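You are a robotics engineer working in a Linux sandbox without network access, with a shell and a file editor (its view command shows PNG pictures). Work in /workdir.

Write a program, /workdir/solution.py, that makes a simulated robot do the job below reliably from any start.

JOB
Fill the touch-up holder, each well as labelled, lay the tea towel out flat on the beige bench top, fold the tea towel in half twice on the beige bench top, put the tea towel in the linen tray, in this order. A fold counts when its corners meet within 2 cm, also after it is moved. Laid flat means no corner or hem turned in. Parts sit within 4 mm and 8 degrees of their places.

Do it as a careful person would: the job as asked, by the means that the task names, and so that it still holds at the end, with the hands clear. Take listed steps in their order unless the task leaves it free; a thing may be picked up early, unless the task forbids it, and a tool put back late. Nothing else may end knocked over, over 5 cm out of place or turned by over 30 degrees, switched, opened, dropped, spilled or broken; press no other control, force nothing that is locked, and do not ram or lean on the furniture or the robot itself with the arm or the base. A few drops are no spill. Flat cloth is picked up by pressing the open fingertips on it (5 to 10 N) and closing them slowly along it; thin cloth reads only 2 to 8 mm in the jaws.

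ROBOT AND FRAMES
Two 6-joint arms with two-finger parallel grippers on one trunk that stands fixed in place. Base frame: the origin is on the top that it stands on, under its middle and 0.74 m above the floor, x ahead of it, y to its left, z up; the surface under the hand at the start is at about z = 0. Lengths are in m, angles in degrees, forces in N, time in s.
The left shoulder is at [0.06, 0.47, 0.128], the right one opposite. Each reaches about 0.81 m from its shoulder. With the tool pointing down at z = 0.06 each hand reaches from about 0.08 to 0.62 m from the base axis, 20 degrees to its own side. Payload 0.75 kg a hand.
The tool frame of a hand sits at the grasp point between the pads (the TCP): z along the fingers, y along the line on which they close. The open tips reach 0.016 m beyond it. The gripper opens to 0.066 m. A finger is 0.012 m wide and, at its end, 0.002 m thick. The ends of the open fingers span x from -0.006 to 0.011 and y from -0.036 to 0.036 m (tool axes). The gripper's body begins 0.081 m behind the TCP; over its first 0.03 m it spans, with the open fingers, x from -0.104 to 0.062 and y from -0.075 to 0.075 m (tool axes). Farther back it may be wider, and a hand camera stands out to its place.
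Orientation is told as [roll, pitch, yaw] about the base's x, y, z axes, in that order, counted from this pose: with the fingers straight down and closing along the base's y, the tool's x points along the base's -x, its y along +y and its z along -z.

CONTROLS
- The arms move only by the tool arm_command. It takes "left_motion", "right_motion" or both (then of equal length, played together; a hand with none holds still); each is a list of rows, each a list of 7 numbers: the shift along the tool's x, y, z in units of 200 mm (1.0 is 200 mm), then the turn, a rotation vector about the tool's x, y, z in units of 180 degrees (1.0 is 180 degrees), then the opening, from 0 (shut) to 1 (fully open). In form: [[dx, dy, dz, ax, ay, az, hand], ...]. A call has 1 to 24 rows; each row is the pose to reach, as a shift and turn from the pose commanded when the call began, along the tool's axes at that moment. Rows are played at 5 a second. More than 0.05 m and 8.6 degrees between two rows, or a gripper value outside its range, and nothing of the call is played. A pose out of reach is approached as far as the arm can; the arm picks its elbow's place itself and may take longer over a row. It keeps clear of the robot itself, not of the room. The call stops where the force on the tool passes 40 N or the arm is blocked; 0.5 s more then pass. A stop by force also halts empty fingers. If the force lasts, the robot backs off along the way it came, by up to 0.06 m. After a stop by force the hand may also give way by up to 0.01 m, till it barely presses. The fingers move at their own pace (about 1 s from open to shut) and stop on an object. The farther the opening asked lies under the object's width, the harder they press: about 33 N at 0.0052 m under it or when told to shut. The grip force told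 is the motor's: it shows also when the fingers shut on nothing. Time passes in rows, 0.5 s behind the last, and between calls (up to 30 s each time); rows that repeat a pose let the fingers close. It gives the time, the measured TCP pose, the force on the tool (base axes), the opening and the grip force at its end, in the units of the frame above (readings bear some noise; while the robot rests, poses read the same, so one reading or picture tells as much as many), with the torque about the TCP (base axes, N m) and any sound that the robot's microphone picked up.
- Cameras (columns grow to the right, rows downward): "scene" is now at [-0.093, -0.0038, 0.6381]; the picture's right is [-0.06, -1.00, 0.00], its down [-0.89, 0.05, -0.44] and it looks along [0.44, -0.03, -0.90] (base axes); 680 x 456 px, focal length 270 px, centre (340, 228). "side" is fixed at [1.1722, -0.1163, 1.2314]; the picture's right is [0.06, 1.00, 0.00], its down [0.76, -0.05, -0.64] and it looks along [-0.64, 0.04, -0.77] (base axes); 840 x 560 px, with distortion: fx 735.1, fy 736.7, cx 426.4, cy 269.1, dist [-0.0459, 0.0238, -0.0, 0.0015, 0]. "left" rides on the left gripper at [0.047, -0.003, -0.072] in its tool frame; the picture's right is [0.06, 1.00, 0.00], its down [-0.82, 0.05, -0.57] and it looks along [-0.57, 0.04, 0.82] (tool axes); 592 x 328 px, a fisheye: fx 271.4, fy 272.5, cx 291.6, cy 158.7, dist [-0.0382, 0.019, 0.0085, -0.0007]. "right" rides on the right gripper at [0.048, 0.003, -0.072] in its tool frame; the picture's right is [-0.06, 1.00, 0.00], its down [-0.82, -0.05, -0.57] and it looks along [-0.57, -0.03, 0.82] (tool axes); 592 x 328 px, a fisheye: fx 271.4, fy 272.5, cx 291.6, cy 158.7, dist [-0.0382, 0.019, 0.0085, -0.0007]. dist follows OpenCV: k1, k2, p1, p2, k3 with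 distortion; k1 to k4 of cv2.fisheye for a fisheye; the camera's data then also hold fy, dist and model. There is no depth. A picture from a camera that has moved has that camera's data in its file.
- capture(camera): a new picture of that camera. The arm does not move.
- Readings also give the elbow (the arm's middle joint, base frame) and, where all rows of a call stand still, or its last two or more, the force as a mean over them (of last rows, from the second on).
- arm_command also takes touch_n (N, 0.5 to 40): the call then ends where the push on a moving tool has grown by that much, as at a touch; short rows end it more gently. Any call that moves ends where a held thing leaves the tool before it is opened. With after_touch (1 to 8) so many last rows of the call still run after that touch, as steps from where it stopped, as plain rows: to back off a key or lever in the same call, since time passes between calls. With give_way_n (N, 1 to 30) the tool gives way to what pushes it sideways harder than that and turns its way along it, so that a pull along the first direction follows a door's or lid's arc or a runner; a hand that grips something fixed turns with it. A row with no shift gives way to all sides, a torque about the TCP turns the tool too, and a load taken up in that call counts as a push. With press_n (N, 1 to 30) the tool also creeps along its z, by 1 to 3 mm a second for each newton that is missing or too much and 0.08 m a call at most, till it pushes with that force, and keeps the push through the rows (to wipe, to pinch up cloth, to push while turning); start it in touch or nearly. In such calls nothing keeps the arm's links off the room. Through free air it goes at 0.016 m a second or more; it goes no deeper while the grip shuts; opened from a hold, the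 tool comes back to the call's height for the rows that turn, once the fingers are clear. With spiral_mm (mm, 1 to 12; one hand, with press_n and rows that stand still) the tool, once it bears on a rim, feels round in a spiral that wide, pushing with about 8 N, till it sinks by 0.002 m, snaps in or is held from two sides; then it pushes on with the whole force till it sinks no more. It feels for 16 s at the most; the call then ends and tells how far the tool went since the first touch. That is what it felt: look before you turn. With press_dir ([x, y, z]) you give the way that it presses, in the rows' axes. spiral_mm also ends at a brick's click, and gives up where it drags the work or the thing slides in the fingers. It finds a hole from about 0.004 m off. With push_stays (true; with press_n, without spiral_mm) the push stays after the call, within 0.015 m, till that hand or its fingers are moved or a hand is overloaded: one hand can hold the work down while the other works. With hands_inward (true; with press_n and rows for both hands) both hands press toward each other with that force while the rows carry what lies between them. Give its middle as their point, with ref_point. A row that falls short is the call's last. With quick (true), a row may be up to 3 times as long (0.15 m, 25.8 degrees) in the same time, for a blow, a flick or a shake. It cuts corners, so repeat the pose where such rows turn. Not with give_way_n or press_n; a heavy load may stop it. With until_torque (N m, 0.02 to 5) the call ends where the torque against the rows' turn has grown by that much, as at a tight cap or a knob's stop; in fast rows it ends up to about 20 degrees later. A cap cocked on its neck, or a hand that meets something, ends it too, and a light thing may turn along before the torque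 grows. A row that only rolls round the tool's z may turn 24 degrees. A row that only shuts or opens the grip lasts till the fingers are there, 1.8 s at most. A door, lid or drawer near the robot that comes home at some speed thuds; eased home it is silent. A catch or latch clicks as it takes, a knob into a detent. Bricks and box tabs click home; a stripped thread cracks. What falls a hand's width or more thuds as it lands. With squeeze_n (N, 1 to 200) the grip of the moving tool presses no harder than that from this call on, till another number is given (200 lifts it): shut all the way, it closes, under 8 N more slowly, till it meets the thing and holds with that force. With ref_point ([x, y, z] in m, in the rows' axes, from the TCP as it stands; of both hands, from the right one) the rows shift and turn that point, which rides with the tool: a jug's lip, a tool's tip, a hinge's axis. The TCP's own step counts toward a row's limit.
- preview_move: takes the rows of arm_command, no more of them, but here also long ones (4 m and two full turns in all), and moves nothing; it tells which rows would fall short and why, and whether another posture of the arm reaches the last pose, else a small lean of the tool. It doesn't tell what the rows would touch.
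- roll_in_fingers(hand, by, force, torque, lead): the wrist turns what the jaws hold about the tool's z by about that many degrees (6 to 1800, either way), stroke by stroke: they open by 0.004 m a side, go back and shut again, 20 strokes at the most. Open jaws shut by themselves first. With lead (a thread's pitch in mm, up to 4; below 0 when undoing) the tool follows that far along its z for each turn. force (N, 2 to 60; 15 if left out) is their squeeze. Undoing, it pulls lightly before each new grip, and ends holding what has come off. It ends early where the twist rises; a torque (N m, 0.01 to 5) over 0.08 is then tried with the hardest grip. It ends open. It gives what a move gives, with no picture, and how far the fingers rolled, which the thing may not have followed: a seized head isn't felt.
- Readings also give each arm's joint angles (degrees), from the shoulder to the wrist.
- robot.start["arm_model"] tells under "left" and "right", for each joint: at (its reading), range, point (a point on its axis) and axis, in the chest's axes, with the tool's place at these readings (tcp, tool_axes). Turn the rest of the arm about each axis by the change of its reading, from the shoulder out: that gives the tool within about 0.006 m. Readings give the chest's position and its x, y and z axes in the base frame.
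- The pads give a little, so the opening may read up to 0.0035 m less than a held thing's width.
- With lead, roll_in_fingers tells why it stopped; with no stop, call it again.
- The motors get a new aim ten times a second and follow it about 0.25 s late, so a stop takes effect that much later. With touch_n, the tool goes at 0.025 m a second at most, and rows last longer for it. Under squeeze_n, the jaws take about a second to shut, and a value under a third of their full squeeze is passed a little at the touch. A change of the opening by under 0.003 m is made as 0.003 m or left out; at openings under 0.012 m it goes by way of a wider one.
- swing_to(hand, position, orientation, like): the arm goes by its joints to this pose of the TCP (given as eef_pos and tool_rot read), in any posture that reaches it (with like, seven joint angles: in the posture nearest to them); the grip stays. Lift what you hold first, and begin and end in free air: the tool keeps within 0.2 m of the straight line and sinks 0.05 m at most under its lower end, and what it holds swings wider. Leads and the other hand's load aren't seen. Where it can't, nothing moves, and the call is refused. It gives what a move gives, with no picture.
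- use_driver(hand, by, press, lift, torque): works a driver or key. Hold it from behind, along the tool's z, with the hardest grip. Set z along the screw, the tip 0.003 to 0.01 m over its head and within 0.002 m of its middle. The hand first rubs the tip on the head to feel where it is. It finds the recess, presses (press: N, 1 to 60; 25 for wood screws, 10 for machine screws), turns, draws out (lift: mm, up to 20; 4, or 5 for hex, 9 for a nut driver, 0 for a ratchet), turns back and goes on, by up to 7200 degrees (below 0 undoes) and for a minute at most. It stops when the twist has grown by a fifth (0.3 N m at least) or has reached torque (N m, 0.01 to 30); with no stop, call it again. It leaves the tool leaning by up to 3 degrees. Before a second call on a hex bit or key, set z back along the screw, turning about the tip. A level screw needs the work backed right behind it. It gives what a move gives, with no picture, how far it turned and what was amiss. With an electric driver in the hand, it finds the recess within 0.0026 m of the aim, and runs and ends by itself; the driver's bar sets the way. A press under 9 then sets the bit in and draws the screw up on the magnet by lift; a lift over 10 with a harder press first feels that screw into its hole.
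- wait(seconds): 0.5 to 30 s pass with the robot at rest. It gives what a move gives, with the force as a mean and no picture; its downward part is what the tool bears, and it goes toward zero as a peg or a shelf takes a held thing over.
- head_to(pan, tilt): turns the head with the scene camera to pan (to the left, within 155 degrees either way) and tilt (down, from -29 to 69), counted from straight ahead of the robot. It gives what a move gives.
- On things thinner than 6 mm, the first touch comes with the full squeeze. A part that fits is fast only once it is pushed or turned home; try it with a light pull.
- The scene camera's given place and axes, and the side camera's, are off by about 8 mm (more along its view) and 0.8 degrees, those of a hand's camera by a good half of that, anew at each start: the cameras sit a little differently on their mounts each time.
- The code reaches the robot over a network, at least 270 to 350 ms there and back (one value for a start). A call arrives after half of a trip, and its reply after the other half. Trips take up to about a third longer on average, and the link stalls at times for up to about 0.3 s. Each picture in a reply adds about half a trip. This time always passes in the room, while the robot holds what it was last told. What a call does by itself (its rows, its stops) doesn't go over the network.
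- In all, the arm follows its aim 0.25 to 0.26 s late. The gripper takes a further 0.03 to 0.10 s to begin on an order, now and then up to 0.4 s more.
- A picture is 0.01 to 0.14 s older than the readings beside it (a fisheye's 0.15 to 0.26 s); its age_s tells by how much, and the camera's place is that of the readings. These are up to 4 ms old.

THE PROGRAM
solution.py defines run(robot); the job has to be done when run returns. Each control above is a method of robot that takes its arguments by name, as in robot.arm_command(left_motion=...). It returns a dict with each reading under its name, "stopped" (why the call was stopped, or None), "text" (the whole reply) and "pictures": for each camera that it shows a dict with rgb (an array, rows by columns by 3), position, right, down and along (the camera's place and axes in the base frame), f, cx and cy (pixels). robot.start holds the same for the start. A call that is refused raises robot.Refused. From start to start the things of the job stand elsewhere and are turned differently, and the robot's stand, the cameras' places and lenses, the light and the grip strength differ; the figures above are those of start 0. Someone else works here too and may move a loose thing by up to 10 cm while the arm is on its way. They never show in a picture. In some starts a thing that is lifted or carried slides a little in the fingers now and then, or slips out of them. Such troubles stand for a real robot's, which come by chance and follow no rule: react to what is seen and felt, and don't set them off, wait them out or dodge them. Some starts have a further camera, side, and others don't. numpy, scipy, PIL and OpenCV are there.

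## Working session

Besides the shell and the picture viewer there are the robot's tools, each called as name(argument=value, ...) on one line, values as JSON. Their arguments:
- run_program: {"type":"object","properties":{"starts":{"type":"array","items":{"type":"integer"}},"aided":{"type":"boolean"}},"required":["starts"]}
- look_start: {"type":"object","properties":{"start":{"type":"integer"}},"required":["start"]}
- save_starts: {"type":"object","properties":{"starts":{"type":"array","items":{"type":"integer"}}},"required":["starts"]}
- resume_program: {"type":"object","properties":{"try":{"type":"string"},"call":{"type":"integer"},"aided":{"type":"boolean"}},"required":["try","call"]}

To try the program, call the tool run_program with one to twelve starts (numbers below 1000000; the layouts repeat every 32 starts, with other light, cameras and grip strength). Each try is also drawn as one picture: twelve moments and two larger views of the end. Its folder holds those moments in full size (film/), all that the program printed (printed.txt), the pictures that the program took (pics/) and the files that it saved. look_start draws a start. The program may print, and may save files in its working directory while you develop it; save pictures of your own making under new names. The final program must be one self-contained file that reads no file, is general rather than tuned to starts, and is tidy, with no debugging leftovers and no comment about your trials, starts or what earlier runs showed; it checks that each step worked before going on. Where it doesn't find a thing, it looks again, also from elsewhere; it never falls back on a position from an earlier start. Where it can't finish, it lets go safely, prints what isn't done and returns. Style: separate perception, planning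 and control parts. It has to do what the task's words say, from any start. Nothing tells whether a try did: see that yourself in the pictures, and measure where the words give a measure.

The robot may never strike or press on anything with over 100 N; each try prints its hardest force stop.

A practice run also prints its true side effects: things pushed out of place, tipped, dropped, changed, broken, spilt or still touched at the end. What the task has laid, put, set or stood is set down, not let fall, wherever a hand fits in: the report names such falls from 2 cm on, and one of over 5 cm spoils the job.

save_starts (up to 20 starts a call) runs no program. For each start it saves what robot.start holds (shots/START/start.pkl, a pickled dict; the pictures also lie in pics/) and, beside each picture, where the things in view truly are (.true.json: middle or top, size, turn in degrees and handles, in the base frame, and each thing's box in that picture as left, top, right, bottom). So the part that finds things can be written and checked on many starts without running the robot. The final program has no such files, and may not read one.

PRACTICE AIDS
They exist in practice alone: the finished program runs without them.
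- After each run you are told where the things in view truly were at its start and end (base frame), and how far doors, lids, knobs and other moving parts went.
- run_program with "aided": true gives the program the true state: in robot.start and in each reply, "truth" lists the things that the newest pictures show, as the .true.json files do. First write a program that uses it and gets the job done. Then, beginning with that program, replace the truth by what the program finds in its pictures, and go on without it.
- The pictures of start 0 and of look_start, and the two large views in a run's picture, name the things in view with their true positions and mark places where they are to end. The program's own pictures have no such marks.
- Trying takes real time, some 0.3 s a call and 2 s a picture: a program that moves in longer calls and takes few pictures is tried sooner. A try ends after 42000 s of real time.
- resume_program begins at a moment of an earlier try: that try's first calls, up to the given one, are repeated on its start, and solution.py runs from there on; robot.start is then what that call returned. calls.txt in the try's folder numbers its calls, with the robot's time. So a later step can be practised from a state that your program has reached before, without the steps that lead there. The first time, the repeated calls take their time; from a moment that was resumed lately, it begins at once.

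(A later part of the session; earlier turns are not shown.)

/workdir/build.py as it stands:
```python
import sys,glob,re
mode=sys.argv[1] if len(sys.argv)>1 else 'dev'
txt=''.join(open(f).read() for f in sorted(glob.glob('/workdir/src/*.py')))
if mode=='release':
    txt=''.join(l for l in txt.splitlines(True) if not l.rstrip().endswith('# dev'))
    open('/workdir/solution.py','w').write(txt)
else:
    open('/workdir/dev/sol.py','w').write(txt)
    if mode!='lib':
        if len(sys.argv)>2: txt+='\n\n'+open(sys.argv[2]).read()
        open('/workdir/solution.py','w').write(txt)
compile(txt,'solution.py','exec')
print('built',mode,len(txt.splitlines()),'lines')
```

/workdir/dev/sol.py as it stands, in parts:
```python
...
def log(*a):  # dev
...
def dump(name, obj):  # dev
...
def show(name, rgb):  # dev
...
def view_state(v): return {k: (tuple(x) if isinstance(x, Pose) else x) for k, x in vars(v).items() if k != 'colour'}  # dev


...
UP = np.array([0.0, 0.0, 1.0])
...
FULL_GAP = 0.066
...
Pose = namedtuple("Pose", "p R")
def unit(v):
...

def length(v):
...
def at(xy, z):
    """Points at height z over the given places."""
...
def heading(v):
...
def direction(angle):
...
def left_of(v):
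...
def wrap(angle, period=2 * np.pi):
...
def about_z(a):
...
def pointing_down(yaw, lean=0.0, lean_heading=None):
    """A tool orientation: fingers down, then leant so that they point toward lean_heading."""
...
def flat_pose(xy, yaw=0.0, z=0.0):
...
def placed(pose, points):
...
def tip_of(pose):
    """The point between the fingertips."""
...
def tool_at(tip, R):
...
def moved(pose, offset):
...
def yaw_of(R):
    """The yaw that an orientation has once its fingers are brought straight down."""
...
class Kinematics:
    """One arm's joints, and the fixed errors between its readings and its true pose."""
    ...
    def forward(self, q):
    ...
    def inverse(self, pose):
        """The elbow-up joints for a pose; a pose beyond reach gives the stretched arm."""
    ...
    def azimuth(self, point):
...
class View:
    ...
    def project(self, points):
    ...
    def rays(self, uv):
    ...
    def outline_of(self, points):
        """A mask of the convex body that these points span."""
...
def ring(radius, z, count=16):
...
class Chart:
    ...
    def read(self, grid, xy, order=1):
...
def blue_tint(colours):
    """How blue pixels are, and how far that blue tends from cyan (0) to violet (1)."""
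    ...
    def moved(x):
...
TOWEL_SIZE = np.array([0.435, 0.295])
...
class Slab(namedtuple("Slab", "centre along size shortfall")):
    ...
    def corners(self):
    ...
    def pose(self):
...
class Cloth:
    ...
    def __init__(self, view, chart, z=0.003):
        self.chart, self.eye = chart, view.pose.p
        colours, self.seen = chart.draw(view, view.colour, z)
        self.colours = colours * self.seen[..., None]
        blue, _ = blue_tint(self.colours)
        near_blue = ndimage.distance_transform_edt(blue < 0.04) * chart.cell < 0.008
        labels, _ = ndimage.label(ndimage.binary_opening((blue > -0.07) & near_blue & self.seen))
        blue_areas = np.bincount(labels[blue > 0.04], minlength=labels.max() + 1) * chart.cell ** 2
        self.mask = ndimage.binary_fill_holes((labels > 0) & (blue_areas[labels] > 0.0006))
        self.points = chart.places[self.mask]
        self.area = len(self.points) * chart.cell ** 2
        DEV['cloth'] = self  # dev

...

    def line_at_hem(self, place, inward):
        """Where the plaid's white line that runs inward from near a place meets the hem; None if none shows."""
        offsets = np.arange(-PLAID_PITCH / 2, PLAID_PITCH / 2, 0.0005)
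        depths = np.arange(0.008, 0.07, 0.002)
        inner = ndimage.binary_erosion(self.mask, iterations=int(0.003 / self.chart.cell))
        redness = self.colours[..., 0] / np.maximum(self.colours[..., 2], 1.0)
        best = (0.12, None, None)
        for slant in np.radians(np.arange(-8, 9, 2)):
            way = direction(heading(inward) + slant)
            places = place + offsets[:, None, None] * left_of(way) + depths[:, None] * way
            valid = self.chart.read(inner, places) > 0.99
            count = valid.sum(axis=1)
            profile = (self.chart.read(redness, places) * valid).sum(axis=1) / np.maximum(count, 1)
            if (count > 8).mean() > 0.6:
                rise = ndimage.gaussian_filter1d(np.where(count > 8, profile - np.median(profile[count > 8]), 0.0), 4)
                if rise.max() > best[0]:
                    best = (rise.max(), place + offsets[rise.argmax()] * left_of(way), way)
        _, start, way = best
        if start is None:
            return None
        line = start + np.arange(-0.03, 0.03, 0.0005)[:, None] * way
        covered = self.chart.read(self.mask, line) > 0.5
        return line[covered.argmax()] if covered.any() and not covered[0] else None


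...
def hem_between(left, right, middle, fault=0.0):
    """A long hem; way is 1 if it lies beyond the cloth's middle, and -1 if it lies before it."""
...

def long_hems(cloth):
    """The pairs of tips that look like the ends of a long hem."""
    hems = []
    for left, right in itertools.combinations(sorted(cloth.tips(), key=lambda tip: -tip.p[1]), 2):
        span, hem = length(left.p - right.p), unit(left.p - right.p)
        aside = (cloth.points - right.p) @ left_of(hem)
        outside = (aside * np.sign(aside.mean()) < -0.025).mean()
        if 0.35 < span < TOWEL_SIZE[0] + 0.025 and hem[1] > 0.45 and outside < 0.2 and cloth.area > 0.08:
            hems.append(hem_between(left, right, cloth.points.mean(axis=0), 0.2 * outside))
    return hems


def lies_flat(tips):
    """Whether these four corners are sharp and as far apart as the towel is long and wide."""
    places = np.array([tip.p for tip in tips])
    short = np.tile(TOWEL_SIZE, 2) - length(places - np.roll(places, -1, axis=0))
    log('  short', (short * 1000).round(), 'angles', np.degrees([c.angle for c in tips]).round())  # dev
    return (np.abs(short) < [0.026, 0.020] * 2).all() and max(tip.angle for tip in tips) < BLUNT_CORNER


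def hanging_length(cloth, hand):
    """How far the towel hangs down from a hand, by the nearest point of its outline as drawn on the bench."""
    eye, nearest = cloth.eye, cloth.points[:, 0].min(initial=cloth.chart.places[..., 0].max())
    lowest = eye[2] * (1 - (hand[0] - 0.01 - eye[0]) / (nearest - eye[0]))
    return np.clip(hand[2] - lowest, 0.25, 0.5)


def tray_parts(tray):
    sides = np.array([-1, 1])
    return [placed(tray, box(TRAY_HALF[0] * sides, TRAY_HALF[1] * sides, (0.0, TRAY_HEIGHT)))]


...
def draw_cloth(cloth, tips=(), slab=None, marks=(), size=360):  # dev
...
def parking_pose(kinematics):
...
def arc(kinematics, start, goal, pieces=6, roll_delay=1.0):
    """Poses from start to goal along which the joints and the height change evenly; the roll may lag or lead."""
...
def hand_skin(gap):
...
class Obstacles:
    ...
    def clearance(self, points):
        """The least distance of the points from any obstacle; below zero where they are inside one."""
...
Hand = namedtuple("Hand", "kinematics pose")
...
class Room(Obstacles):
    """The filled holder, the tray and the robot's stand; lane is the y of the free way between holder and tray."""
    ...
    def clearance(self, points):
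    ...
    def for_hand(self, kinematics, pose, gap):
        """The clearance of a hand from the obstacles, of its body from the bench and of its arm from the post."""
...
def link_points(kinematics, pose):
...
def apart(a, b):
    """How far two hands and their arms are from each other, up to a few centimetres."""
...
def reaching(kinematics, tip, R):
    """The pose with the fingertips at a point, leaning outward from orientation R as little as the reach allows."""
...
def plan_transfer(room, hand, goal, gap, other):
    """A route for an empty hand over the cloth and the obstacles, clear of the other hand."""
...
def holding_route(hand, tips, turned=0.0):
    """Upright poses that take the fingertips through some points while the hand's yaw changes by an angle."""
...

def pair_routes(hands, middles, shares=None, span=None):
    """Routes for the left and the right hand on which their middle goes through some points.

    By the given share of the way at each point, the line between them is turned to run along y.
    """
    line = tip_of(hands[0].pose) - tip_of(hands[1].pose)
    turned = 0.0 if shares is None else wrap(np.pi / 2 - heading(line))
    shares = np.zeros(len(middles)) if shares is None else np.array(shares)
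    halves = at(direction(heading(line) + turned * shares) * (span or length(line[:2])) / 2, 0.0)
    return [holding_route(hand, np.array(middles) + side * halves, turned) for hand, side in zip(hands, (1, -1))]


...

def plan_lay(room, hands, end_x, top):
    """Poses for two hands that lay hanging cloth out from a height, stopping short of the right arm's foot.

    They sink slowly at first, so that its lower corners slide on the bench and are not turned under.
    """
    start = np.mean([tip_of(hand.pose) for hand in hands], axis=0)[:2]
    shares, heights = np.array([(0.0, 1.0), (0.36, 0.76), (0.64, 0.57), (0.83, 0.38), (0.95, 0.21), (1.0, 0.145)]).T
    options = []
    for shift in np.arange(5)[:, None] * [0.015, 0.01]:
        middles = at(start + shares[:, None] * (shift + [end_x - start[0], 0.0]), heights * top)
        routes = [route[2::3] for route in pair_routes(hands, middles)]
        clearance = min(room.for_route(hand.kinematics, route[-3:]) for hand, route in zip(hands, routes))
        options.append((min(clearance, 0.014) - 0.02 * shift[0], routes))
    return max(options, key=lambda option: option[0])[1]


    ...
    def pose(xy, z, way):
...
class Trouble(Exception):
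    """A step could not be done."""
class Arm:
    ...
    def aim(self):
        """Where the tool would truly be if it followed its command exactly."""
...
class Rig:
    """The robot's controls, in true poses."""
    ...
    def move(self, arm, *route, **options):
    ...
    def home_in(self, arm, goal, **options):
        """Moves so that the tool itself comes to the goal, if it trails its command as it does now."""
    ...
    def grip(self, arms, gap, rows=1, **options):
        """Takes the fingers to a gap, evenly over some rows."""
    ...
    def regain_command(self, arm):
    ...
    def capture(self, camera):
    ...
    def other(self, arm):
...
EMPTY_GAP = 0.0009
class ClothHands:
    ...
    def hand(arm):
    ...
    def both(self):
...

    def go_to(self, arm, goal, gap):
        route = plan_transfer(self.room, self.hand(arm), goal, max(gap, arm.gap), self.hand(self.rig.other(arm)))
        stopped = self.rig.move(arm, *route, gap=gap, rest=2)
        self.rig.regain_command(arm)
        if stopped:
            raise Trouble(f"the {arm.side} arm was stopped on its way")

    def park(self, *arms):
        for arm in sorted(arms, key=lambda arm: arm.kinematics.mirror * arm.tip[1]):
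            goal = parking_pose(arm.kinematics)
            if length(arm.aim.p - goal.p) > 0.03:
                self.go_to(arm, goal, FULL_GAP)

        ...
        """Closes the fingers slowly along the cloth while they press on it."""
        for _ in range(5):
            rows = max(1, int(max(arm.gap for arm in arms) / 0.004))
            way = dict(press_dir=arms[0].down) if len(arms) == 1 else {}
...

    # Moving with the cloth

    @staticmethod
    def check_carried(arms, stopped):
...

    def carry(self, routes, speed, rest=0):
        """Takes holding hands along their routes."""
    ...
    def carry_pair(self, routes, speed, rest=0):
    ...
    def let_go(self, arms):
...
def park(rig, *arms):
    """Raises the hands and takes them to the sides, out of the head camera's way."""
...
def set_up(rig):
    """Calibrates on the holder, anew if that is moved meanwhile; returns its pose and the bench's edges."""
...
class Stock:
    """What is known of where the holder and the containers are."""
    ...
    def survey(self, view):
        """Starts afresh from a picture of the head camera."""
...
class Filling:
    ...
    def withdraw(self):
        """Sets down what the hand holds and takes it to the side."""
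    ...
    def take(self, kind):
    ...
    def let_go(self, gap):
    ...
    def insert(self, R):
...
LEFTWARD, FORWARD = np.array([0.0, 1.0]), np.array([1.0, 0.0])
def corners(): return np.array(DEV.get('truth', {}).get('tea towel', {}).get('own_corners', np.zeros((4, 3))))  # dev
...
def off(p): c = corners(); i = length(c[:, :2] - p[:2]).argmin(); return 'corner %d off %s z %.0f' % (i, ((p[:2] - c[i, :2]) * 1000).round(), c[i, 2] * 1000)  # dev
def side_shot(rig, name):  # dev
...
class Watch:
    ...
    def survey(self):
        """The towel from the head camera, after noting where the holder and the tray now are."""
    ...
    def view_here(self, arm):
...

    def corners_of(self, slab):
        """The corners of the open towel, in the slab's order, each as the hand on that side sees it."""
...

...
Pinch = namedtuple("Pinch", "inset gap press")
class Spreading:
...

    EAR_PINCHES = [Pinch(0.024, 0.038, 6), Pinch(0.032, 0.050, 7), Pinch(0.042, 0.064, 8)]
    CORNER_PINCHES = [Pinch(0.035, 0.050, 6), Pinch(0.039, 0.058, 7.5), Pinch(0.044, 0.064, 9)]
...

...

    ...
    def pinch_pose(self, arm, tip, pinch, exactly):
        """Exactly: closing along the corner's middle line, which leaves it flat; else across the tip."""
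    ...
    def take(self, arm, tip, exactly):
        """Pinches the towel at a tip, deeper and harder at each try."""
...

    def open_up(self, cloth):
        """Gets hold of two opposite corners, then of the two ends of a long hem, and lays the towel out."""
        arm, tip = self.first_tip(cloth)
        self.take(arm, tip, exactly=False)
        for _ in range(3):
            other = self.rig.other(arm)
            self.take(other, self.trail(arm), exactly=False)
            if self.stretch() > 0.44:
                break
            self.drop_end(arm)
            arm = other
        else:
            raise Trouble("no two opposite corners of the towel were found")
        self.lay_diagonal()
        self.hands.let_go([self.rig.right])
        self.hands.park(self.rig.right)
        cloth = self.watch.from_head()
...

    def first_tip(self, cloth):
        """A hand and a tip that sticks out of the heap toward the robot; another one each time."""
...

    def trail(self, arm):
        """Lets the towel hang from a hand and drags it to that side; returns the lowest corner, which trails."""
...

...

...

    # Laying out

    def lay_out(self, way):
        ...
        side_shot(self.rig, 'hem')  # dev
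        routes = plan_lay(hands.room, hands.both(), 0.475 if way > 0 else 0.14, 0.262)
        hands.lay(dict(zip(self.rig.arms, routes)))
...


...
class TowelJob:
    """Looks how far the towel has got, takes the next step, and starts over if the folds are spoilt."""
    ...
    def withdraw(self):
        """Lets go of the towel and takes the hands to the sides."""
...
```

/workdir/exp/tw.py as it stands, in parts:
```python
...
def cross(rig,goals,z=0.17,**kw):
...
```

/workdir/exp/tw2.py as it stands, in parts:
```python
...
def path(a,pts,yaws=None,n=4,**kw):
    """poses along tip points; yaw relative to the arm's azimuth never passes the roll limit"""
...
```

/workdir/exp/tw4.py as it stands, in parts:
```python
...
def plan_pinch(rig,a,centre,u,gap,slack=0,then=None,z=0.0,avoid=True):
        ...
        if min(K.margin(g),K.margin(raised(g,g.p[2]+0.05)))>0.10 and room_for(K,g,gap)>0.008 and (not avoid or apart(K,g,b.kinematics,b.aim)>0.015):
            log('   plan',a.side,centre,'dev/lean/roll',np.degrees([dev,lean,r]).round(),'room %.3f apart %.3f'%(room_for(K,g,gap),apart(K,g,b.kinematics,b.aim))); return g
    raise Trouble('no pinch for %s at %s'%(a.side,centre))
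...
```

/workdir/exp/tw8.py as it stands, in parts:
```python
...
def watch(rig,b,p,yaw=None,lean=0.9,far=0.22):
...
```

View /workdir/tmp/a.png

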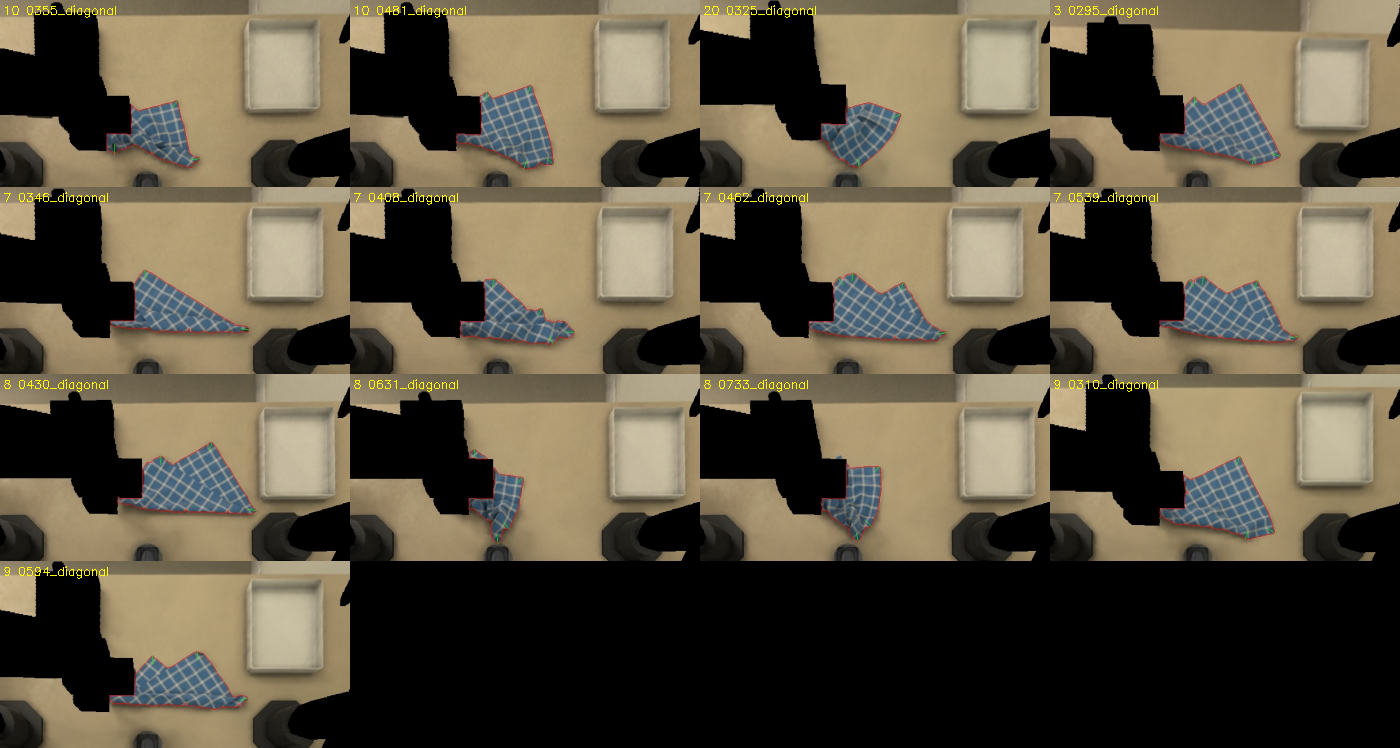

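```bash
cd /workdir && cp -r src tmp/src_073 && python3 - <<'E'
import re
def sub(path, old, new, count=1):
    s=open(path).read(); assert old in s, (path, old[:60]); open(path,'w').write(s.replace(old,new,count))
def cut(path, start, end, new):
    s=open(path).read(); i=s.index(start); j=s.index(end,i); open(path,'w').write(s[:i]+new+s[j:])
P='src/23_see_towel.py'
cut(P,'def hanging_length(','def tray_parts(','''class Drape:
    """The towel in a level view, as it hangs under a point."""

    def __init__(self, view, top):
        self.eye, self.top = view.pose.p, top
        around = view.outline_of(top + np.vstack([ring(0.08, 0.0), ring(0.17, -0.15), ring(0.17, -0.55)]))
        blue = ndimage.binary_opening((blue_tint(view.colour)[0] > 0.04) & (around > view.blocked))
        bridged = ndimage.distance_transform_edt(~blue) < 8
        mask = (ndimage.distance_transform_edt(bridged) > 7) & (view.blocked == 0)
        labels, _ = ndimage.label(mask)
        mask &= np.bincount(labels.ravel())[labels] > 600
        self.rays = view.rays(np.argwhere(mask)[:, ::-1])
        im = np.where(view.blocked[..., None] > 0, view.rgb // 2, view.rgb).astype(np.uint8); im[mask ^ ndimage.binary_erosion(mask)] = (255, 0, 0)  # dev
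        for c in view.project(corners()): cv2.circle(im, (int(np.clip(c[0], -99, 999)), int(np.clip(c[1], -99, 999))), 3, (255, 0, 255), 1)  # dev
        show('drape', im); dump('drape', dict(view=view_state(view), top=top, truth=corners()))  # dev

    def height(self):
        """The height of its lowest point, if that is straight under the top."""
        return self.eye[2] + length((self.top - self.eye)[:2]) * (self.rays[:, 2] / length(self.rays[:, :2])).min()

    def lowest_ray(self, axis):
        """The ray to where a plane that turns upward about an axis through the eye first meets the cloth."""
        ahead = unit(np.cross(UP, axis))
        angles = np.arctan2(self.rays @ np.cross(axis, ahead), np.abs(self.rays @ ahead))
        near = (angles < angles.min() + 0.02) & (length(self.rays - self.rays[angles.argmin()]) < 0.08)
        return unit(self.rays[near].mean(axis=0))


def lowest_point(first, second):
    """The lowest point of the hanging towel, from two drapes seen side by side at about its height."""
    base = second.eye - first.eye
    a, b = first.lowest_ray(unit(base)), second.lowest_ray(unit(base))
    return first.eye + a * np.linalg.lstsq(np.column_stack([a, -b]), base, rcond=None)[0][0]


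''')
sub(P,'''    def line_at_hem(self''','''    @functools.cached_property
    def redness(self):
        """Where the plaid's white lines are."""
        return self.colours[..., 0] / np.maximum(self.colours[..., 2], 1.0)

    def weave_along(self, way, region):
        """From -1 to 1, how well the plaid in a region of the chart runs along and across a direction."""
        inner = region & ndimage.binary_erosion(self.mask, iterations=int(0.006 / self.chart.cell))
        slopes = np.stack(np.gradient(ndimage.gaussian_filter(self.redness, 0.7)), axis=-1)[inner]
        return length(slopes) @ np.cos(4 * (heading(slopes.T) - heading(way))) / max(length(slopes).sum(), 1e-6)

    def line_at_hem(self''')
sub(P,'''        redness = self.colours[..., 0] / np.maximum(self.colours[..., 2], 1.0)
        best''','''        best''')
sub(P,'self.chart.read(redness, places)','self.chart.read(self.redness, places)')
sub(P,'self.chart, self.eye = chart, view.pose.p','self.chart = chart')
cut(P,'def long_hems(','def lies_flat(','''def long_hems(cloth):
    """The pairs of tips that look like the ends of a long hem which lies uppermost."""
    hems = []
    for left, right in itertools.combinations(sorted(cloth.tips(), key=lambda tip: -tip.p[1]), 2):
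        span, hem = length(left.p - right.p), unit(left.p - right.p)
        if 0.34 < span < TOWEL_SIZE[0] + 0.025 and hem[1] > 0.45 and cloth.area > 0.06:
            inside = (cloth.chart.places - right.p) @ left_of(hem)
            inside *= np.sign(inside[cloth.mask].mean())
            outside = (inside[cloth.mask] < -0.025).mean()
            weave = cloth.weave_along(hem, (inside > 0.0) & (inside < 0.06))
            log('   hem? span %.3f outside %.2f weave %.2f' % (span, outside, weave), off(left.p), off(right.p))  # dev
            if outside < 0.2 and weave > 0.15:
                hems.append(hem_between(left, right, cloth.points.mean(axis=0), 0.1 * outside - 0.15 * weave))
    return hems


''')
P='src/31_plan_towel.py'
sub(P,'''def pair_routes(''','''def plan_hoist(hand):
    """A route that raises the fingertips so high that the other hand fits under the hanging towel."""
    kinematics, start = hand
    low, top = tip_of(start), np.array([0.21, -0.10 * kinematics.mirror, 0.68])
    first, last = kinematics.azimuth(low), kinematics.azimuth(top)
    tips = [low + 0.06 * UP, (low + top) / 2 + 0.04 * UP, top]
    return holding_route(hand, tips, wrap(last - first) - wrap(yaw_of(start.R) - first))


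def level_pose(kinematics, point, before=0.0, aside=0.0, dip=0.0):
    """A pose with the fingers about level and the camera under them, at a point or some way before it."""
    R = pointing_down(np.radians(105) * kinematics.mirror, np.pi / 2 - dip)
    return Pose(point + aside * kinematics.mirror * R[:, 1] - at(before * unit(R[:2, 2]), 0.0), R)


def plan_spread(room, hands, span):
    """Routes that bring two holding hands side by side, a span apart and leaning toward each other."""
    routes = []
    for (kinematics, start), side in zip(hands, (1, -1)):
        tip = np.array([0.33, room.lane + side * span / 2, 0.37])
        goal = reaching(kinematics, tip, pointing_down(-side * np.pi / 2, np.interp(span, (0.2, 0.4), (0.8, 0.3))))
        joints = np.linspace(kinematics.inverse(start), kinematics.inverse(goal), 13)[1:]
        tips = np.linspace(tip_of(start), tip, 13)[1:]
        routes.append([tool_at(point, kinematics.forward(q).R) for point, q in zip(tips, joints)])
    return routes


def pair_routes(''')
sub(P,'def plan_lay(room, hands, end_x, top):','def plan_lay(room, hands, end, top):')
sub(P,'(shift + [end_x - start[0], 0.0])','(shift + end - start)')
P='src/41_control_cloth.py'
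cut(P,'    def go_to(self','    def park(self','''    def go_to(self, arm, goal, gap):
        """Takes an empty hand to a pose: over the bench if it points down, or else by its joints."""
        if max(arm.aim.R[2, 2], goal.R[2, 2]) > -0.35:
            route = arc(arm.kinematics, arm.aim, goal, 10)
        else:
            route = plan_transfer(self.room, self.hand(arm), goal, max(gap, arm.gap), self.hand(self.rig.other(arm)))
        stopped = self.rig.move(arm, *route, gap=gap, rest=2)
        self.rig.regain_command(arm)
        if stopped:
            raise Trouble(f"the {arm.side} arm was stopped on its way")

''')
sub(P,'''    # Moving with the cloth
''','''    def catch(self, arm, corner, bite):
        """Comes up round a hanging corner and shuts on it; backs off open if that took nothing."""
        under, around = (level_pose(arm.kinematics, corner + height * UP) for height in (-0.015, bite))
        for goal, speed in ((moved(under, -0.1 * under.R[:, 2]), 0.2), (under, 0.12), (around, 0.08)):
            self.rig.home_in(arm, goal, speed=speed)
        log('   catch miss', ((arm.pose.p - around.p) @ around.R * 1000).round()); show('catch', self.rig.capture(arm.side).rgb)  # dev
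        self.rig.grip([arm], 0.0)
        self.rig.grip([arm], 0.0, rows=2)
        if arm.gap < EMPTY_GAP:
            self.rig.move(arm, under, moved(under, -0.1 * under.R[:, 2]), gap=FULL_GAP)
            return False
        return True

    # Moving with the cloth
''')
P='src/52_towel.py'
sub(P,'''    def corners_of(self, slab):''','''    def drape_from(self, arm, top, height, aside):
        self.hands.go_to(arm, level_pose(arm.kinematics, at(top, height), 0.15, aside, dip=0.14), FULL_GAP)
        drape = Drape(self.view_here(arm), top)
        if not len(drape.rays):
            raise Trouble("the hanging towel does not show")
        return drape

    def lowest_corner(self, arm, top):
        """Where the towel that hangs under a point ends, as a hand's camera shows it from just below; or None."""
        height = 0.22
        for _ in range(4):
            first = self.drape_from(arm, top, height, -0.05)
            rise = first.height() - first.eye[2] - 0.02
            log('   drape eye', first.eye, 'height %.3f true %.3f' % (first.height(), corners()[:, 2].min()))  # dev
            if abs(rise) < 0.028:
                break
            height = np.clip(height + rise, 0.19, 0.52)
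        corner = lowest_point(first, self.drape_from(arm, top, height, 0.05))
        log('  LOWEST', corner, 'top', top, 'true', (min(corners() - corner, key=length) * 1000).round(), 'heights', corners()[:, 2])  # dev
        return corner if length((corner - top)[:2]) < 0.13 and 0.15 < top[2] - corner[2] < 0.54 else None

    def corners_of(self, slab):''')
cut(P,'    def open_up(self, cloth):','    def first_tip(','''    def open_up(self, cloth):
        """Passes the hanging towel from hand to hand by its lowest corner, and lays it down by a diagonal."""
        hands = self.hands
        arm, tip = self.first_tip(cloth)
        self.take(arm, tip, exactly=False)
        for diagonal in (0.445, 0.425, 0.41, 0.39, 0.36):
            span = self.take_lowest(arm)
            hands.carry_pair(plan_spread(hands.room, hands.both(), span), speed=0.2, rest=2)
            side_shot(self.rig, 'spread')  # dev
            if span > diagonal:
                return self.lay_diagonal()
            self.drop_end(arm)
            arm = self.rig.other(arm)
        raise Trouble("no two opposite corners of the towel were found")

''')
cut(P,'    def trail(self, arm):','    # Laying out','''    def take_lowest(self, holder):
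        """Lets the towel hang from one hand and takes its lowest corner with the other; returns the length between."""
        hands, taker = self.hands, self.rig.other(holder)
        hands.carry({holder: plan_hoist(hands.hand(holder))}, speed=0.2)
        for bite in (0.020, 0.026, 0.032):
            corner = self.watch.lowest_corner(taker, holder.tip)
            hands.check_carried([holder], None)
            side_shot(self.rig, 'hang')  # dev
            if corner is not None and hands.catch(taker, corner, bite):
                side_shot(self.rig, 'caught'); log('  CAUGHT', taker.side, taker.gap, 'span %.3f' % length(holder.tip - taker.pose.p), 'corner in tool', (min(corners() - taker.pose.p, key=length) @ taker.pose.R * 1000).round(), 'holder', (length(corners() - holder.tip) * 1000).round())  # dev
                return length(holder.tip - taker.pose.p)
            log('  MISSED')  # dev
            hands.carry({holder: [tool_at(tip_of(holder.aim), holder.aim.R @ about_z(0.8))]}, speed=0.2)
        raise Trouble("the hanging towel's corner could not be taken")

    def drop_end(self, arm):
        """One of the two raised hands lets go and makes way."""
        self.rig.grip([arm], FULL_GAP, rows=4)
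        self.rig.move(arm, moved(arm.aim, at(-0.08 * arm.kinematics.mirror * LEFTWARD, 0.02)), speed=0.1)

    def lay_diagonal(self):
        """Lays the held diagonal down near the robot, with the two free corners beyond it."""
        hands, lane = self.hands, self.hands.room.lane
        hands.carry_pair(pair_routes(hands.both(), [(0.52, lane, 0.31)]), speed=0.15, rest=3)
        side_shot(self.rig, 'out')  # dev
        hands.lay(dict(zip(self.rig.arms, plan_lay(hands.room, hands.both(), (0.19, lane + 0.04), 0.26))))
        side_shot(self.rig, 'down')  # dev
        hands.let_go(self.rig.arms)

''')
sub(P,'0.475 if way > 0 else 0.14, 0.262)','(0.475 if way > 0 else 0.14, hands.room.lane), 0.262)')
sub(P,'[Pinch(0.024, 0.038, 6), Pinch(0.032, 0.050, 7), Pinch(0.042, 0.064, 8)]','[Pinch(0.030, 0.050, 7), Pinch(0.036, 0.058, 8), Pinch(0.042, 0.064, 9)]')
E
cat > dev/ed.py <<'E'
def sub(path, old, new, count=1):
    s=open(path).read(); assert old in s, (path, old[:60]); open(path,'w').write(s.replace(old,new,count))
def cut(path, start, end, new):
    s=open(path).read(); i=s.index(start); j=s.index(end,i); open(path,'w').write(s[:i]+new+s[j:])
SEE,PLAN,CTL,CLOTH,JOB=['/workdir/src/'+n for n in ('23_see_towel.py','31_plan_towel.py','40_control.py','41_control_cloth.py','52_towel.py')]
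E
python3 build.py lib && cat > dev/t71.py <<'E'
import sys; sys.path.insert(0,'/workdir/dev')
from sol import *
L,Rr=Kinematics('left'),Kinematics('right')
def room_for(cx,cy): return Room([L,Rr],flat_pose((cx+0.215,cy+0.34)),flat_pose((cx+0.15,cy-0.395)))
D=np.degrees
def rep(name,room,k,route,gap=0.0):
    q=D([k.inverse(p) for p in route]); print('  %-10s'%name,'min',q.min(0).round(),'max',q.max(0).round(),'step',np.abs(np.diff(q,axis=0)).max(initial=0).round(),'room %.3f'%min(room.for_hand(k,moved(p,-0.0*UP),gap) for p in route),'links %.3f'%(min(room.clearance(link_points(k,p)[5:]) for p in route)-0.045))
for cx,cy in [(0.26,-0.07),(0.21,-0.12),(0.21,-0.02)]:
  room=room_for(cx,cy); print(cx,cy,room.lane)
  for H,T in ((L,Rr),(Rr,L)):
    print(' holder','L' if H is L else 'R')
    ho=plan_hoist(Hand(H,tool_at((0.35,-0.05,0.03),pointing_down(1.0)))); rep('hoist',room,H,ho); top=tip_of(ho[-1])
    for z in (0.17,0.48):
      v=[level_pose(T,at(top,z+0.03),0.15,a,0.14) for a in (-.05,.05)]
      r=arc(T,parking_pose(T),v[0],10)+[v[1]]; rep('view',room,T,r,0.066)
      print('     from axis %.3f'%min(length(placed(p,hand_skin(0.066))[:,:2]-top[:2]).min() for p in r))
      g=[level_pose(T,at(top[:2]+0.12*direction(a),z),b) for a in np.arange(0,6.3,0.5) for b in (0,0.1)]; rep('catch',room,T,g,0.066)
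      print('     apart %.3f'%min(apart(Hand(T,p),Hand(H,ho[-1])) for p in g))
      hands={H:Hand(H,ho[-1]),T:Hand(T,level_pose(T,at(top,z+0.02)))}
      sp=plan_spread(room,[hands[L],hands[Rr]],0.66-z); rep('spread L',room,L,sp[0]); rep('spread R',room,Rr,sp[1]); print('     apart %.3f'%min(apart(Hand(L,a),Hand(Rr,b)) for a,b in zip(*sp)))
      if z<0.2 and H is L:
        out=pair_routes([Hand(L,sp[0][-1]),Hand(Rr,sp[1][-1])],[(0.52,room.lane,0.31)]); rep('out L',room,L,out[0]); rep('out R',room,Rr,out[1])
        lay=plan_lay(room,[Hand(L,out[0][-1]),Hand(Rr,out[1][-1])],(0.19,room.lane+0.04),0.26); rep('lay L',room,L,lay[0]); rep('lay R',room,Rr,lay[1]); print(tip_of(lay[0][-1]),tip_of(lay[1][-1]))
E
python3 dev/t71.py | head -130
```

```text
built lib 3048 lines
0.26 -0.07 -0.08825000000000001
 holder L
  hoist      min [ -68.   -5.   34.   -0.   63. -105.] max [-60.  53.  37.   0.  97.  -0.] step 15.0 room 0.126 links 0.180
  view       min [   1.  -17.  105.   10.   59. -134.] max [ 49.  15. 130. 108.  93. -15.] step 19.0 room 0.139 links 0.145
     from axis 0.134
  catch      min [  32.    4.   62.  103.   42. -156.] max [  78.   49.  144.  143.   80. -119.] step 28.0 room 0.009 links 0.087
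     apart 0.060
  spread L   min [-66.  -5.  36. -13.  68.   3.] max [-43.  12.  43.  -1. 112.  40.] step 5.0 room 0.162 links 0.192
  spread R   min [  16.   -8.   69.   18.   63. -137.] max [ 56.  23. 105. 115. 113. -66.] step 9.0 room 0.131 links 0.183
     apart 0.060
  out L      min [-44.  19.  36.   0.  89.  45.] max [-35.  27.  38.   0. 108.  55.] step 11.0 room 0.223 links 0.183
  out R      min [ 17.   7.  35.  -0. 109. -73.] max [ 23.  25.  54.  -0. 118. -66.] step 12.0 room 0.279 links 0.184
  lay L      min [-65.  -0.  34.   0.  55.  25.] max [-35.  33. 125.   0.  94.  50.] step 32.0 room 0.089 links 0.158
  lay R      min [ 17. -15.  34.   0.  53. -67.] max [ 54.  32. 141.   0. 114. -36.] step 55.0 room 0.047 links 0.112
[0.19   0.1967 0.0377] [ 0.19   -0.2933  0.0377]
  view       min [  1. -17.  57.   7.  62. -62.] max [49.  9. 99. 71. 94. -9.] step 22.0 room 0.140 links 0.194
     from axis 0.134
  catch      min [ 32. -22.  11.  48.  30. -81.] max [ 78.  46. 102.  87.  73. -38.] step 48.0 room 0.009 links 0.087
     apart 0.052
  spread L   min [-66.  -5.  39. -28.  63.   4.] max [-49.  17.  51.  -3.  78.  37.] step 4.0 room 0.155 links 0.189
  spread R   min [ 27.  -8.  59.  40.  49. -64.] max [ 59.  13.  81.  68.  84. -58.] step 5.0 room 0.134 links 0.192
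     apart 0.060
 holder R
  hoist      min [55. -5. 34. -0. 63. -2.] max [ 68.  35.  68.   0. 113.   0.] step 18.0 room 0.128 links 0.183
  view       min [ -49.  -17.  105. -108.   59.   15.] max [ -1.  15. 130. -10.  93. 134.] step 19.0 room 0.067 links 0.082
     from axis 0.134
  catch      min [ -78.    5.   62. -144.   42.  119.] max [ -32.   49.  143. -103.   79.  156.] step 37.0 room 0.005 links 0.014
     apart 0.060
  spread L   min [ -57.   12.   43. -113.   63.   40.] max [-40.  26.  98. -13. 112. 132.] step 10.0 room 0.101 links 0.106
  spread R   min [ 16. -13.  37.  -2.  69. -66.] max [ 66.  -7.  69.  18. 113.  -4.] step 7.0 room 0.169 links 0.208
     apart 0.060
  view       min [-49. -17.  57. -71.  62.   9.] max [-1.  9. 99. -7. 94. 62.] step 22.0 room 0.140 links 0.194
     from axis 0.134
  catch      min [-78. -21.  11. -87.  30.  40.] max [-32.  46. 101. -51.  74.  81.] step 57.0 room 0.005 links 0.083
     apart 0.051
  spread L   min [-60.  15.  49. -67.  50.  37.] max [-49.  17.  54. -28.  78.  61.] step 4.0 room 0.135 links 0.189
  spread R   min [ 27. -11.  39.   3.  65. -58.] max [65. -7. 81. 40. 84. -5.] step 6.0 room 0.165 links 0.208
     apart 0.060
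0.21 -0.12 -0.13824999999999998
 holder L
  hoist      min [ -68.   -5.   34.   -0.   63. -105.] max [-60.  53.  37.   0.  97.  -0.] step 15.0 room 0.107 links 0.135
  view       min [   1.  -17.  105.   10.   59. -134.] max [ 49.  15. 130. 108.  93. -15.] step 19.0 room 0.139 links 0.145
     from axis 0.134
  catch      min [  32.    4.   62.  103.   42. -156.] max [  78.   49.  144.  143.   80. -119.] step 28.0 room 0.009 links 0.087
     apart 0.060
  spread L   min [-66.  -5.  36. -12.  67.   3.] max [-48.  17.  41.  -1. 107.  37.] step 4.0 room 0.160 links 0.189
  spread R   min [   6.  -11.   71.   19.   63. -139.] max [ 56.  23. 109. 116. 116. -76.] step 10.0 room 0.130 links 0.181
     apart 0.060
  out L      min [-48.  21.  36.   0.  80.  42.] max [-39.  28.  38.   0. 101.  52.] step 12.0 room 0.236 links 0.183
  out R      min [ 11.   4.  34.  -0. 114. -79.] max [ 15.  26.  57.   0. 119. -74.] step 12.0 room 0.280 links 0.184
  lay L      min [-68.   8.  35.   0.  57.  22.] max [-39.  34. 115.   0. 100.  47.] step 33.0 room 0.055 links 0.163
  lay R      min [ 11. -23.  42.   0.  54. -73.] max [ 45.  27. 148.   0. 111. -45.] step 51.0 room 0.026 links 0.088
[0.19   0.1468 0.0377] [ 0.19   -0.3432  0.0377]
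  view       min [  1. -17.  57.   7.  62. -62.] max [49.  9. 99. 71. 94. -9.] step 22.0 room 0.140 links 0.194
     from axis 0.134
  catch      min [ 32. -22.  11.  48.  30. -81.] max [ 78.  46. 102.  87.  73. -38.] step 48.0 room 0.009 links 0.087
     apart 0.052
  spread L   min [-66.  -5.  37. -27.  62.   3.] max [-53.  25.  49.  -3.  76.  34.] step 5.0 room 0.149 links 0.184
  spread R   min [ 18. -12.  60.  43.  49. -65.] max [ 59.  12.  85.  69.  90. -64.] step 6.0 room 0.134 links 0.192
     apart 0.060
 holder R
  hoist      min [55. -5. 34. -0. 63. -2.] max [ 68.  35.  68.   0. 113.   0.] step 18.0 room 0.101 links 0.183
  view       min [ -49.  -17.  105. -108.   59.   15.] max [ -1.  15. 130. -10.  93. 134.] step 19.0 room 0.039 links 0.083
     from axis 0.134
  catch      min [ -78.    5.   62. -144.   42.  119.] max [ -32.   49.  143. -103.   79.  156.] step 37.0 room -0.005 links 0.014
     apart 0.060
  spread L   min [ -57.   17.   38. -112.   63.   37.] max [-43.  27.  97. -12. 107. 131.] step 10.0 room 0.060 links 0.069
  spread R   min [  6. -15.  38.  -4.  69. -76.] max [ 67.  -8.  71.  19. 116.  -4.] step 8.0 room 0.171 links 0.208
     apart 0.060
  view       min [-49. -17.  57. -71.  62.   9.] max [-1.  9. 99. -7. 94. 62.] step 22.0 room 0.140 links 0.194
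     from axis 0.134
  catch      min [-78. -21.  11. -87.  30.  40.] max [-32.  46. 101. -51.  74.  81.] step 57.0 room 0.005 links 0.083
     apart 0.051
  spread L   min [-60.  17.  37. -67.  50.  34.] max [-53.  25.  52. -27.  76.  60.] step 4.0 room 0.135 links 0.184
  spread R   min [ 18. -14.  39.   2.  67. -65.] max [65. -7. 84. 43. 90. -5.] step 7.0 room 0.167 links 0.208
     apart 0.060
0.21 -0.02 -0.03825000000000001
 holder L
  hoist      min [ -68.   -5.   34.   -0.   63. -105.] max [-60.  53.  37.   0.  97.  -0.] step 15.0 room 0.126 links 0.165
  view       min [   1.  -17.  105.   10.   59. -134.] max [ 49.  15. 130. 108.  93. -15.] step 19.0 room 0.139 links 0.145
     from axis 0.134
  catch      min [  32.    4.   62.  103.   42. -156.] max [  78.   49.  144.  143.   80. -119.] step 28.0 room 0.009 links 0.087
     apart 0.060
  spread L   min [-66.  -7.  36. -15.  68.   4.] max [-37.   4.  55.  -1. 110.  47.] step 5.0 room 0.164 links 0.199
  spread R   min [  25.   -5.   65.   17.   63. -135.] max [ 56.  24. 102. 115. 111. -58.] step 9.0 room 0.131 links 0.185
     apart 0.060
  out L      min [-39.  17.  35.   0.  95.  50.] max [-30.  25.  39.   0. 115.  60.] step 14.0 room 0.237 links 0.184
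  out R      min [ 23.  10.  34.  -0. 106. -67.] max [ 30.  26.  49.  -0. 117. -59.] step 13.0 room 0.279 links 0.184
  lay L      min [-60.  -8.  37.   0.  53.  30.] max [-30.  30. 134.   0.  99.  55.] step 39.0 room 0.055 links 0.136
  lay R      min [ 23.  -8.  36.  -0.  53. -61.] max [ 61.  30. 133.   0. 108. -29.] step 47.0 room 0.046 links 0.138
[0.19   0.2467 0.0377] [ 0.19   -0.2433  0.0377]
  view       min [  1. -17.  57.   7.  62. -62.] max [49.  9. 99. 71. 94. -9.] step 22.0 room 0.140 links 0.194
     from axis 0.134
  catch      min [ 32. -22.  11.  48.  30. -81.] max [ 78.  46. 102.  87.  73. -38.] step 48.0 room 0.009 links 0.087
     apart 0.052
  spread L   min [-65.  -7.  39. -32.  64.   4.] max [-45.   7.  62.  -4.  77.  43.] step 4.0 room 0.159 links 0.196
  spread R   min [ 35.  -3.  58.  37.  49. -63.] max [ 60.  14.  75.  68.  80. -52.] step 4.0 room 0.134 links 0.191
     apart 0.060
 holder R
  hoist      min [55. -5. 34. -0. 63. -2.] max [ 68.  35.  68.   0. 113.   0.] step 18.0 room 0.128 links 0.183
  view       min [ -49.  -17.  105. -108.   59.   15.] max [ -1.  15. 130. -10.  93. 134.] step 19.0 room 0.072 links 0.075
     from axis 0.134
  catch      min [ -78.    5.   62. -144.   42.  119.] max [ -32.   49.  143. -103.   79.  156.] step 37.0 room 0.005 links 0.017
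     apart 0.060
  spread L   min [ -57.    4.   55. -113.   63.   47.] max [-36.  25. 100. -15. 110. 133.] step 10.0 room 0.109 links 0.118
  spread R   min [ 25. -10.  37.  -0.  69. -58.] max [ 66.  -5.  65.  17. 111.  -4.] step 6.0 room 0.168 links 0.207
     apart 0.060
  view       min [-49. -17.  57. -71.  62.   9.] max [-1.  9. 99. -7. 94. 62.] step 22.0 room 0.140 links 0.194
     from axis 0.134
  catch      min [-78. -21.  11. -87.  30.  40.] max [-32.  46. 101. -51.  74.  81.] step 57.0 room 0.005 links 0.083
     apart 0.051
  spread L   min [-60.   7.  55. -68.  49.  43.] max [-45.  15.  62. -32.  77.  61.] step 4.0 room 0.135 links 0.190
  spread R   min [ 35.  -9.  39.   3.  65. -52.] max [65. -3. 75. 37. 80. -5.] step 5.0 room 0.163 links 0.206
     apart 0.060
```

```bash
cd /workdir && python3 - <<'E'
import sys; sys.path.insert(0,'dev')
from ed import *
sub(PLAN,'np.array([0.21, -0.10 * kinematics.mirror, 0.68])','np.array([0.225, -0.11 * kinematics.mirror, 0.68])')
sub(CLOTH,'''        for goal, speed in ((moved(under, -0.1 * under.R[:, 2]), 0.2), (under, 0.12), (around, 0.08)):
''','''        before = moved(under, -0.1 * under.R[:, 2])
        if min(self.room.for_hand(arm.kinematics, pose, FULL_GAP) for pose in (before, under)) < 0.02:
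            return False
        for goal, speed in ((before, 0.2), (under, 0.12), (around, 0.08)):
''')
sub(CLOTH,"self.rig.move(arm, under, moved(under, -0.1 * under.R[:, 2]), gap=FULL_GAP)","self.rig.home_in(arm, before, speed=0.06, gap=FULL_GAP)")
E
cat > exp/h1.py <<'E'
def run(robot):
    rig=Rig(robot); holder,bench=set_up(rig)
    stock=Stock([a.kinematics for a in rig.arms],holder,bench)
    job=TowelJob(rig,stock); S=job.spreading; hands=job.hands
    try:
        cloth=job.watch.survey(); show('survey',draw_cloth(cloth,cloth.tips()))
        tips=[t for t in cloth.tips() if S.pinch_pose(rig.right,t,S.EAR_PINCHES[0],False)]
        mid=cloth.points.mean(axis=0); tip=min(tips,key=lambda t:0.3*t.p[0]+0.5*t.p[1]-length(t.p-mid)); arm=rig.right
        S.take(arm,tip,False)
        for i in range(3):
            span=S.take_lowest(arm)
            hands.carry_pair(plan_spread(hands.room,hands.both(),span),speed=0.2,rest=2); side_shot(rig,'spread'); show('spreadhead',rig.capture('scene').rgb)
            if i<2: S.drop_end(arm); arm=rig.other(arm)
        S.lay_diagonal(); hands.park(*rig.arms)
        cloth=job.watch.survey(); show('diagonal',draw_cloth(cloth,cloth.tips(),marks=corners())); long_hems(cloth)
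    except Trouble as t:
        log('TROUBLE',t); print(t); side_shot(rig,'trouble'); job.withdraw()
E
python3 build.py dev exp/h1.py
```

```text
built dev 3070 lines
```

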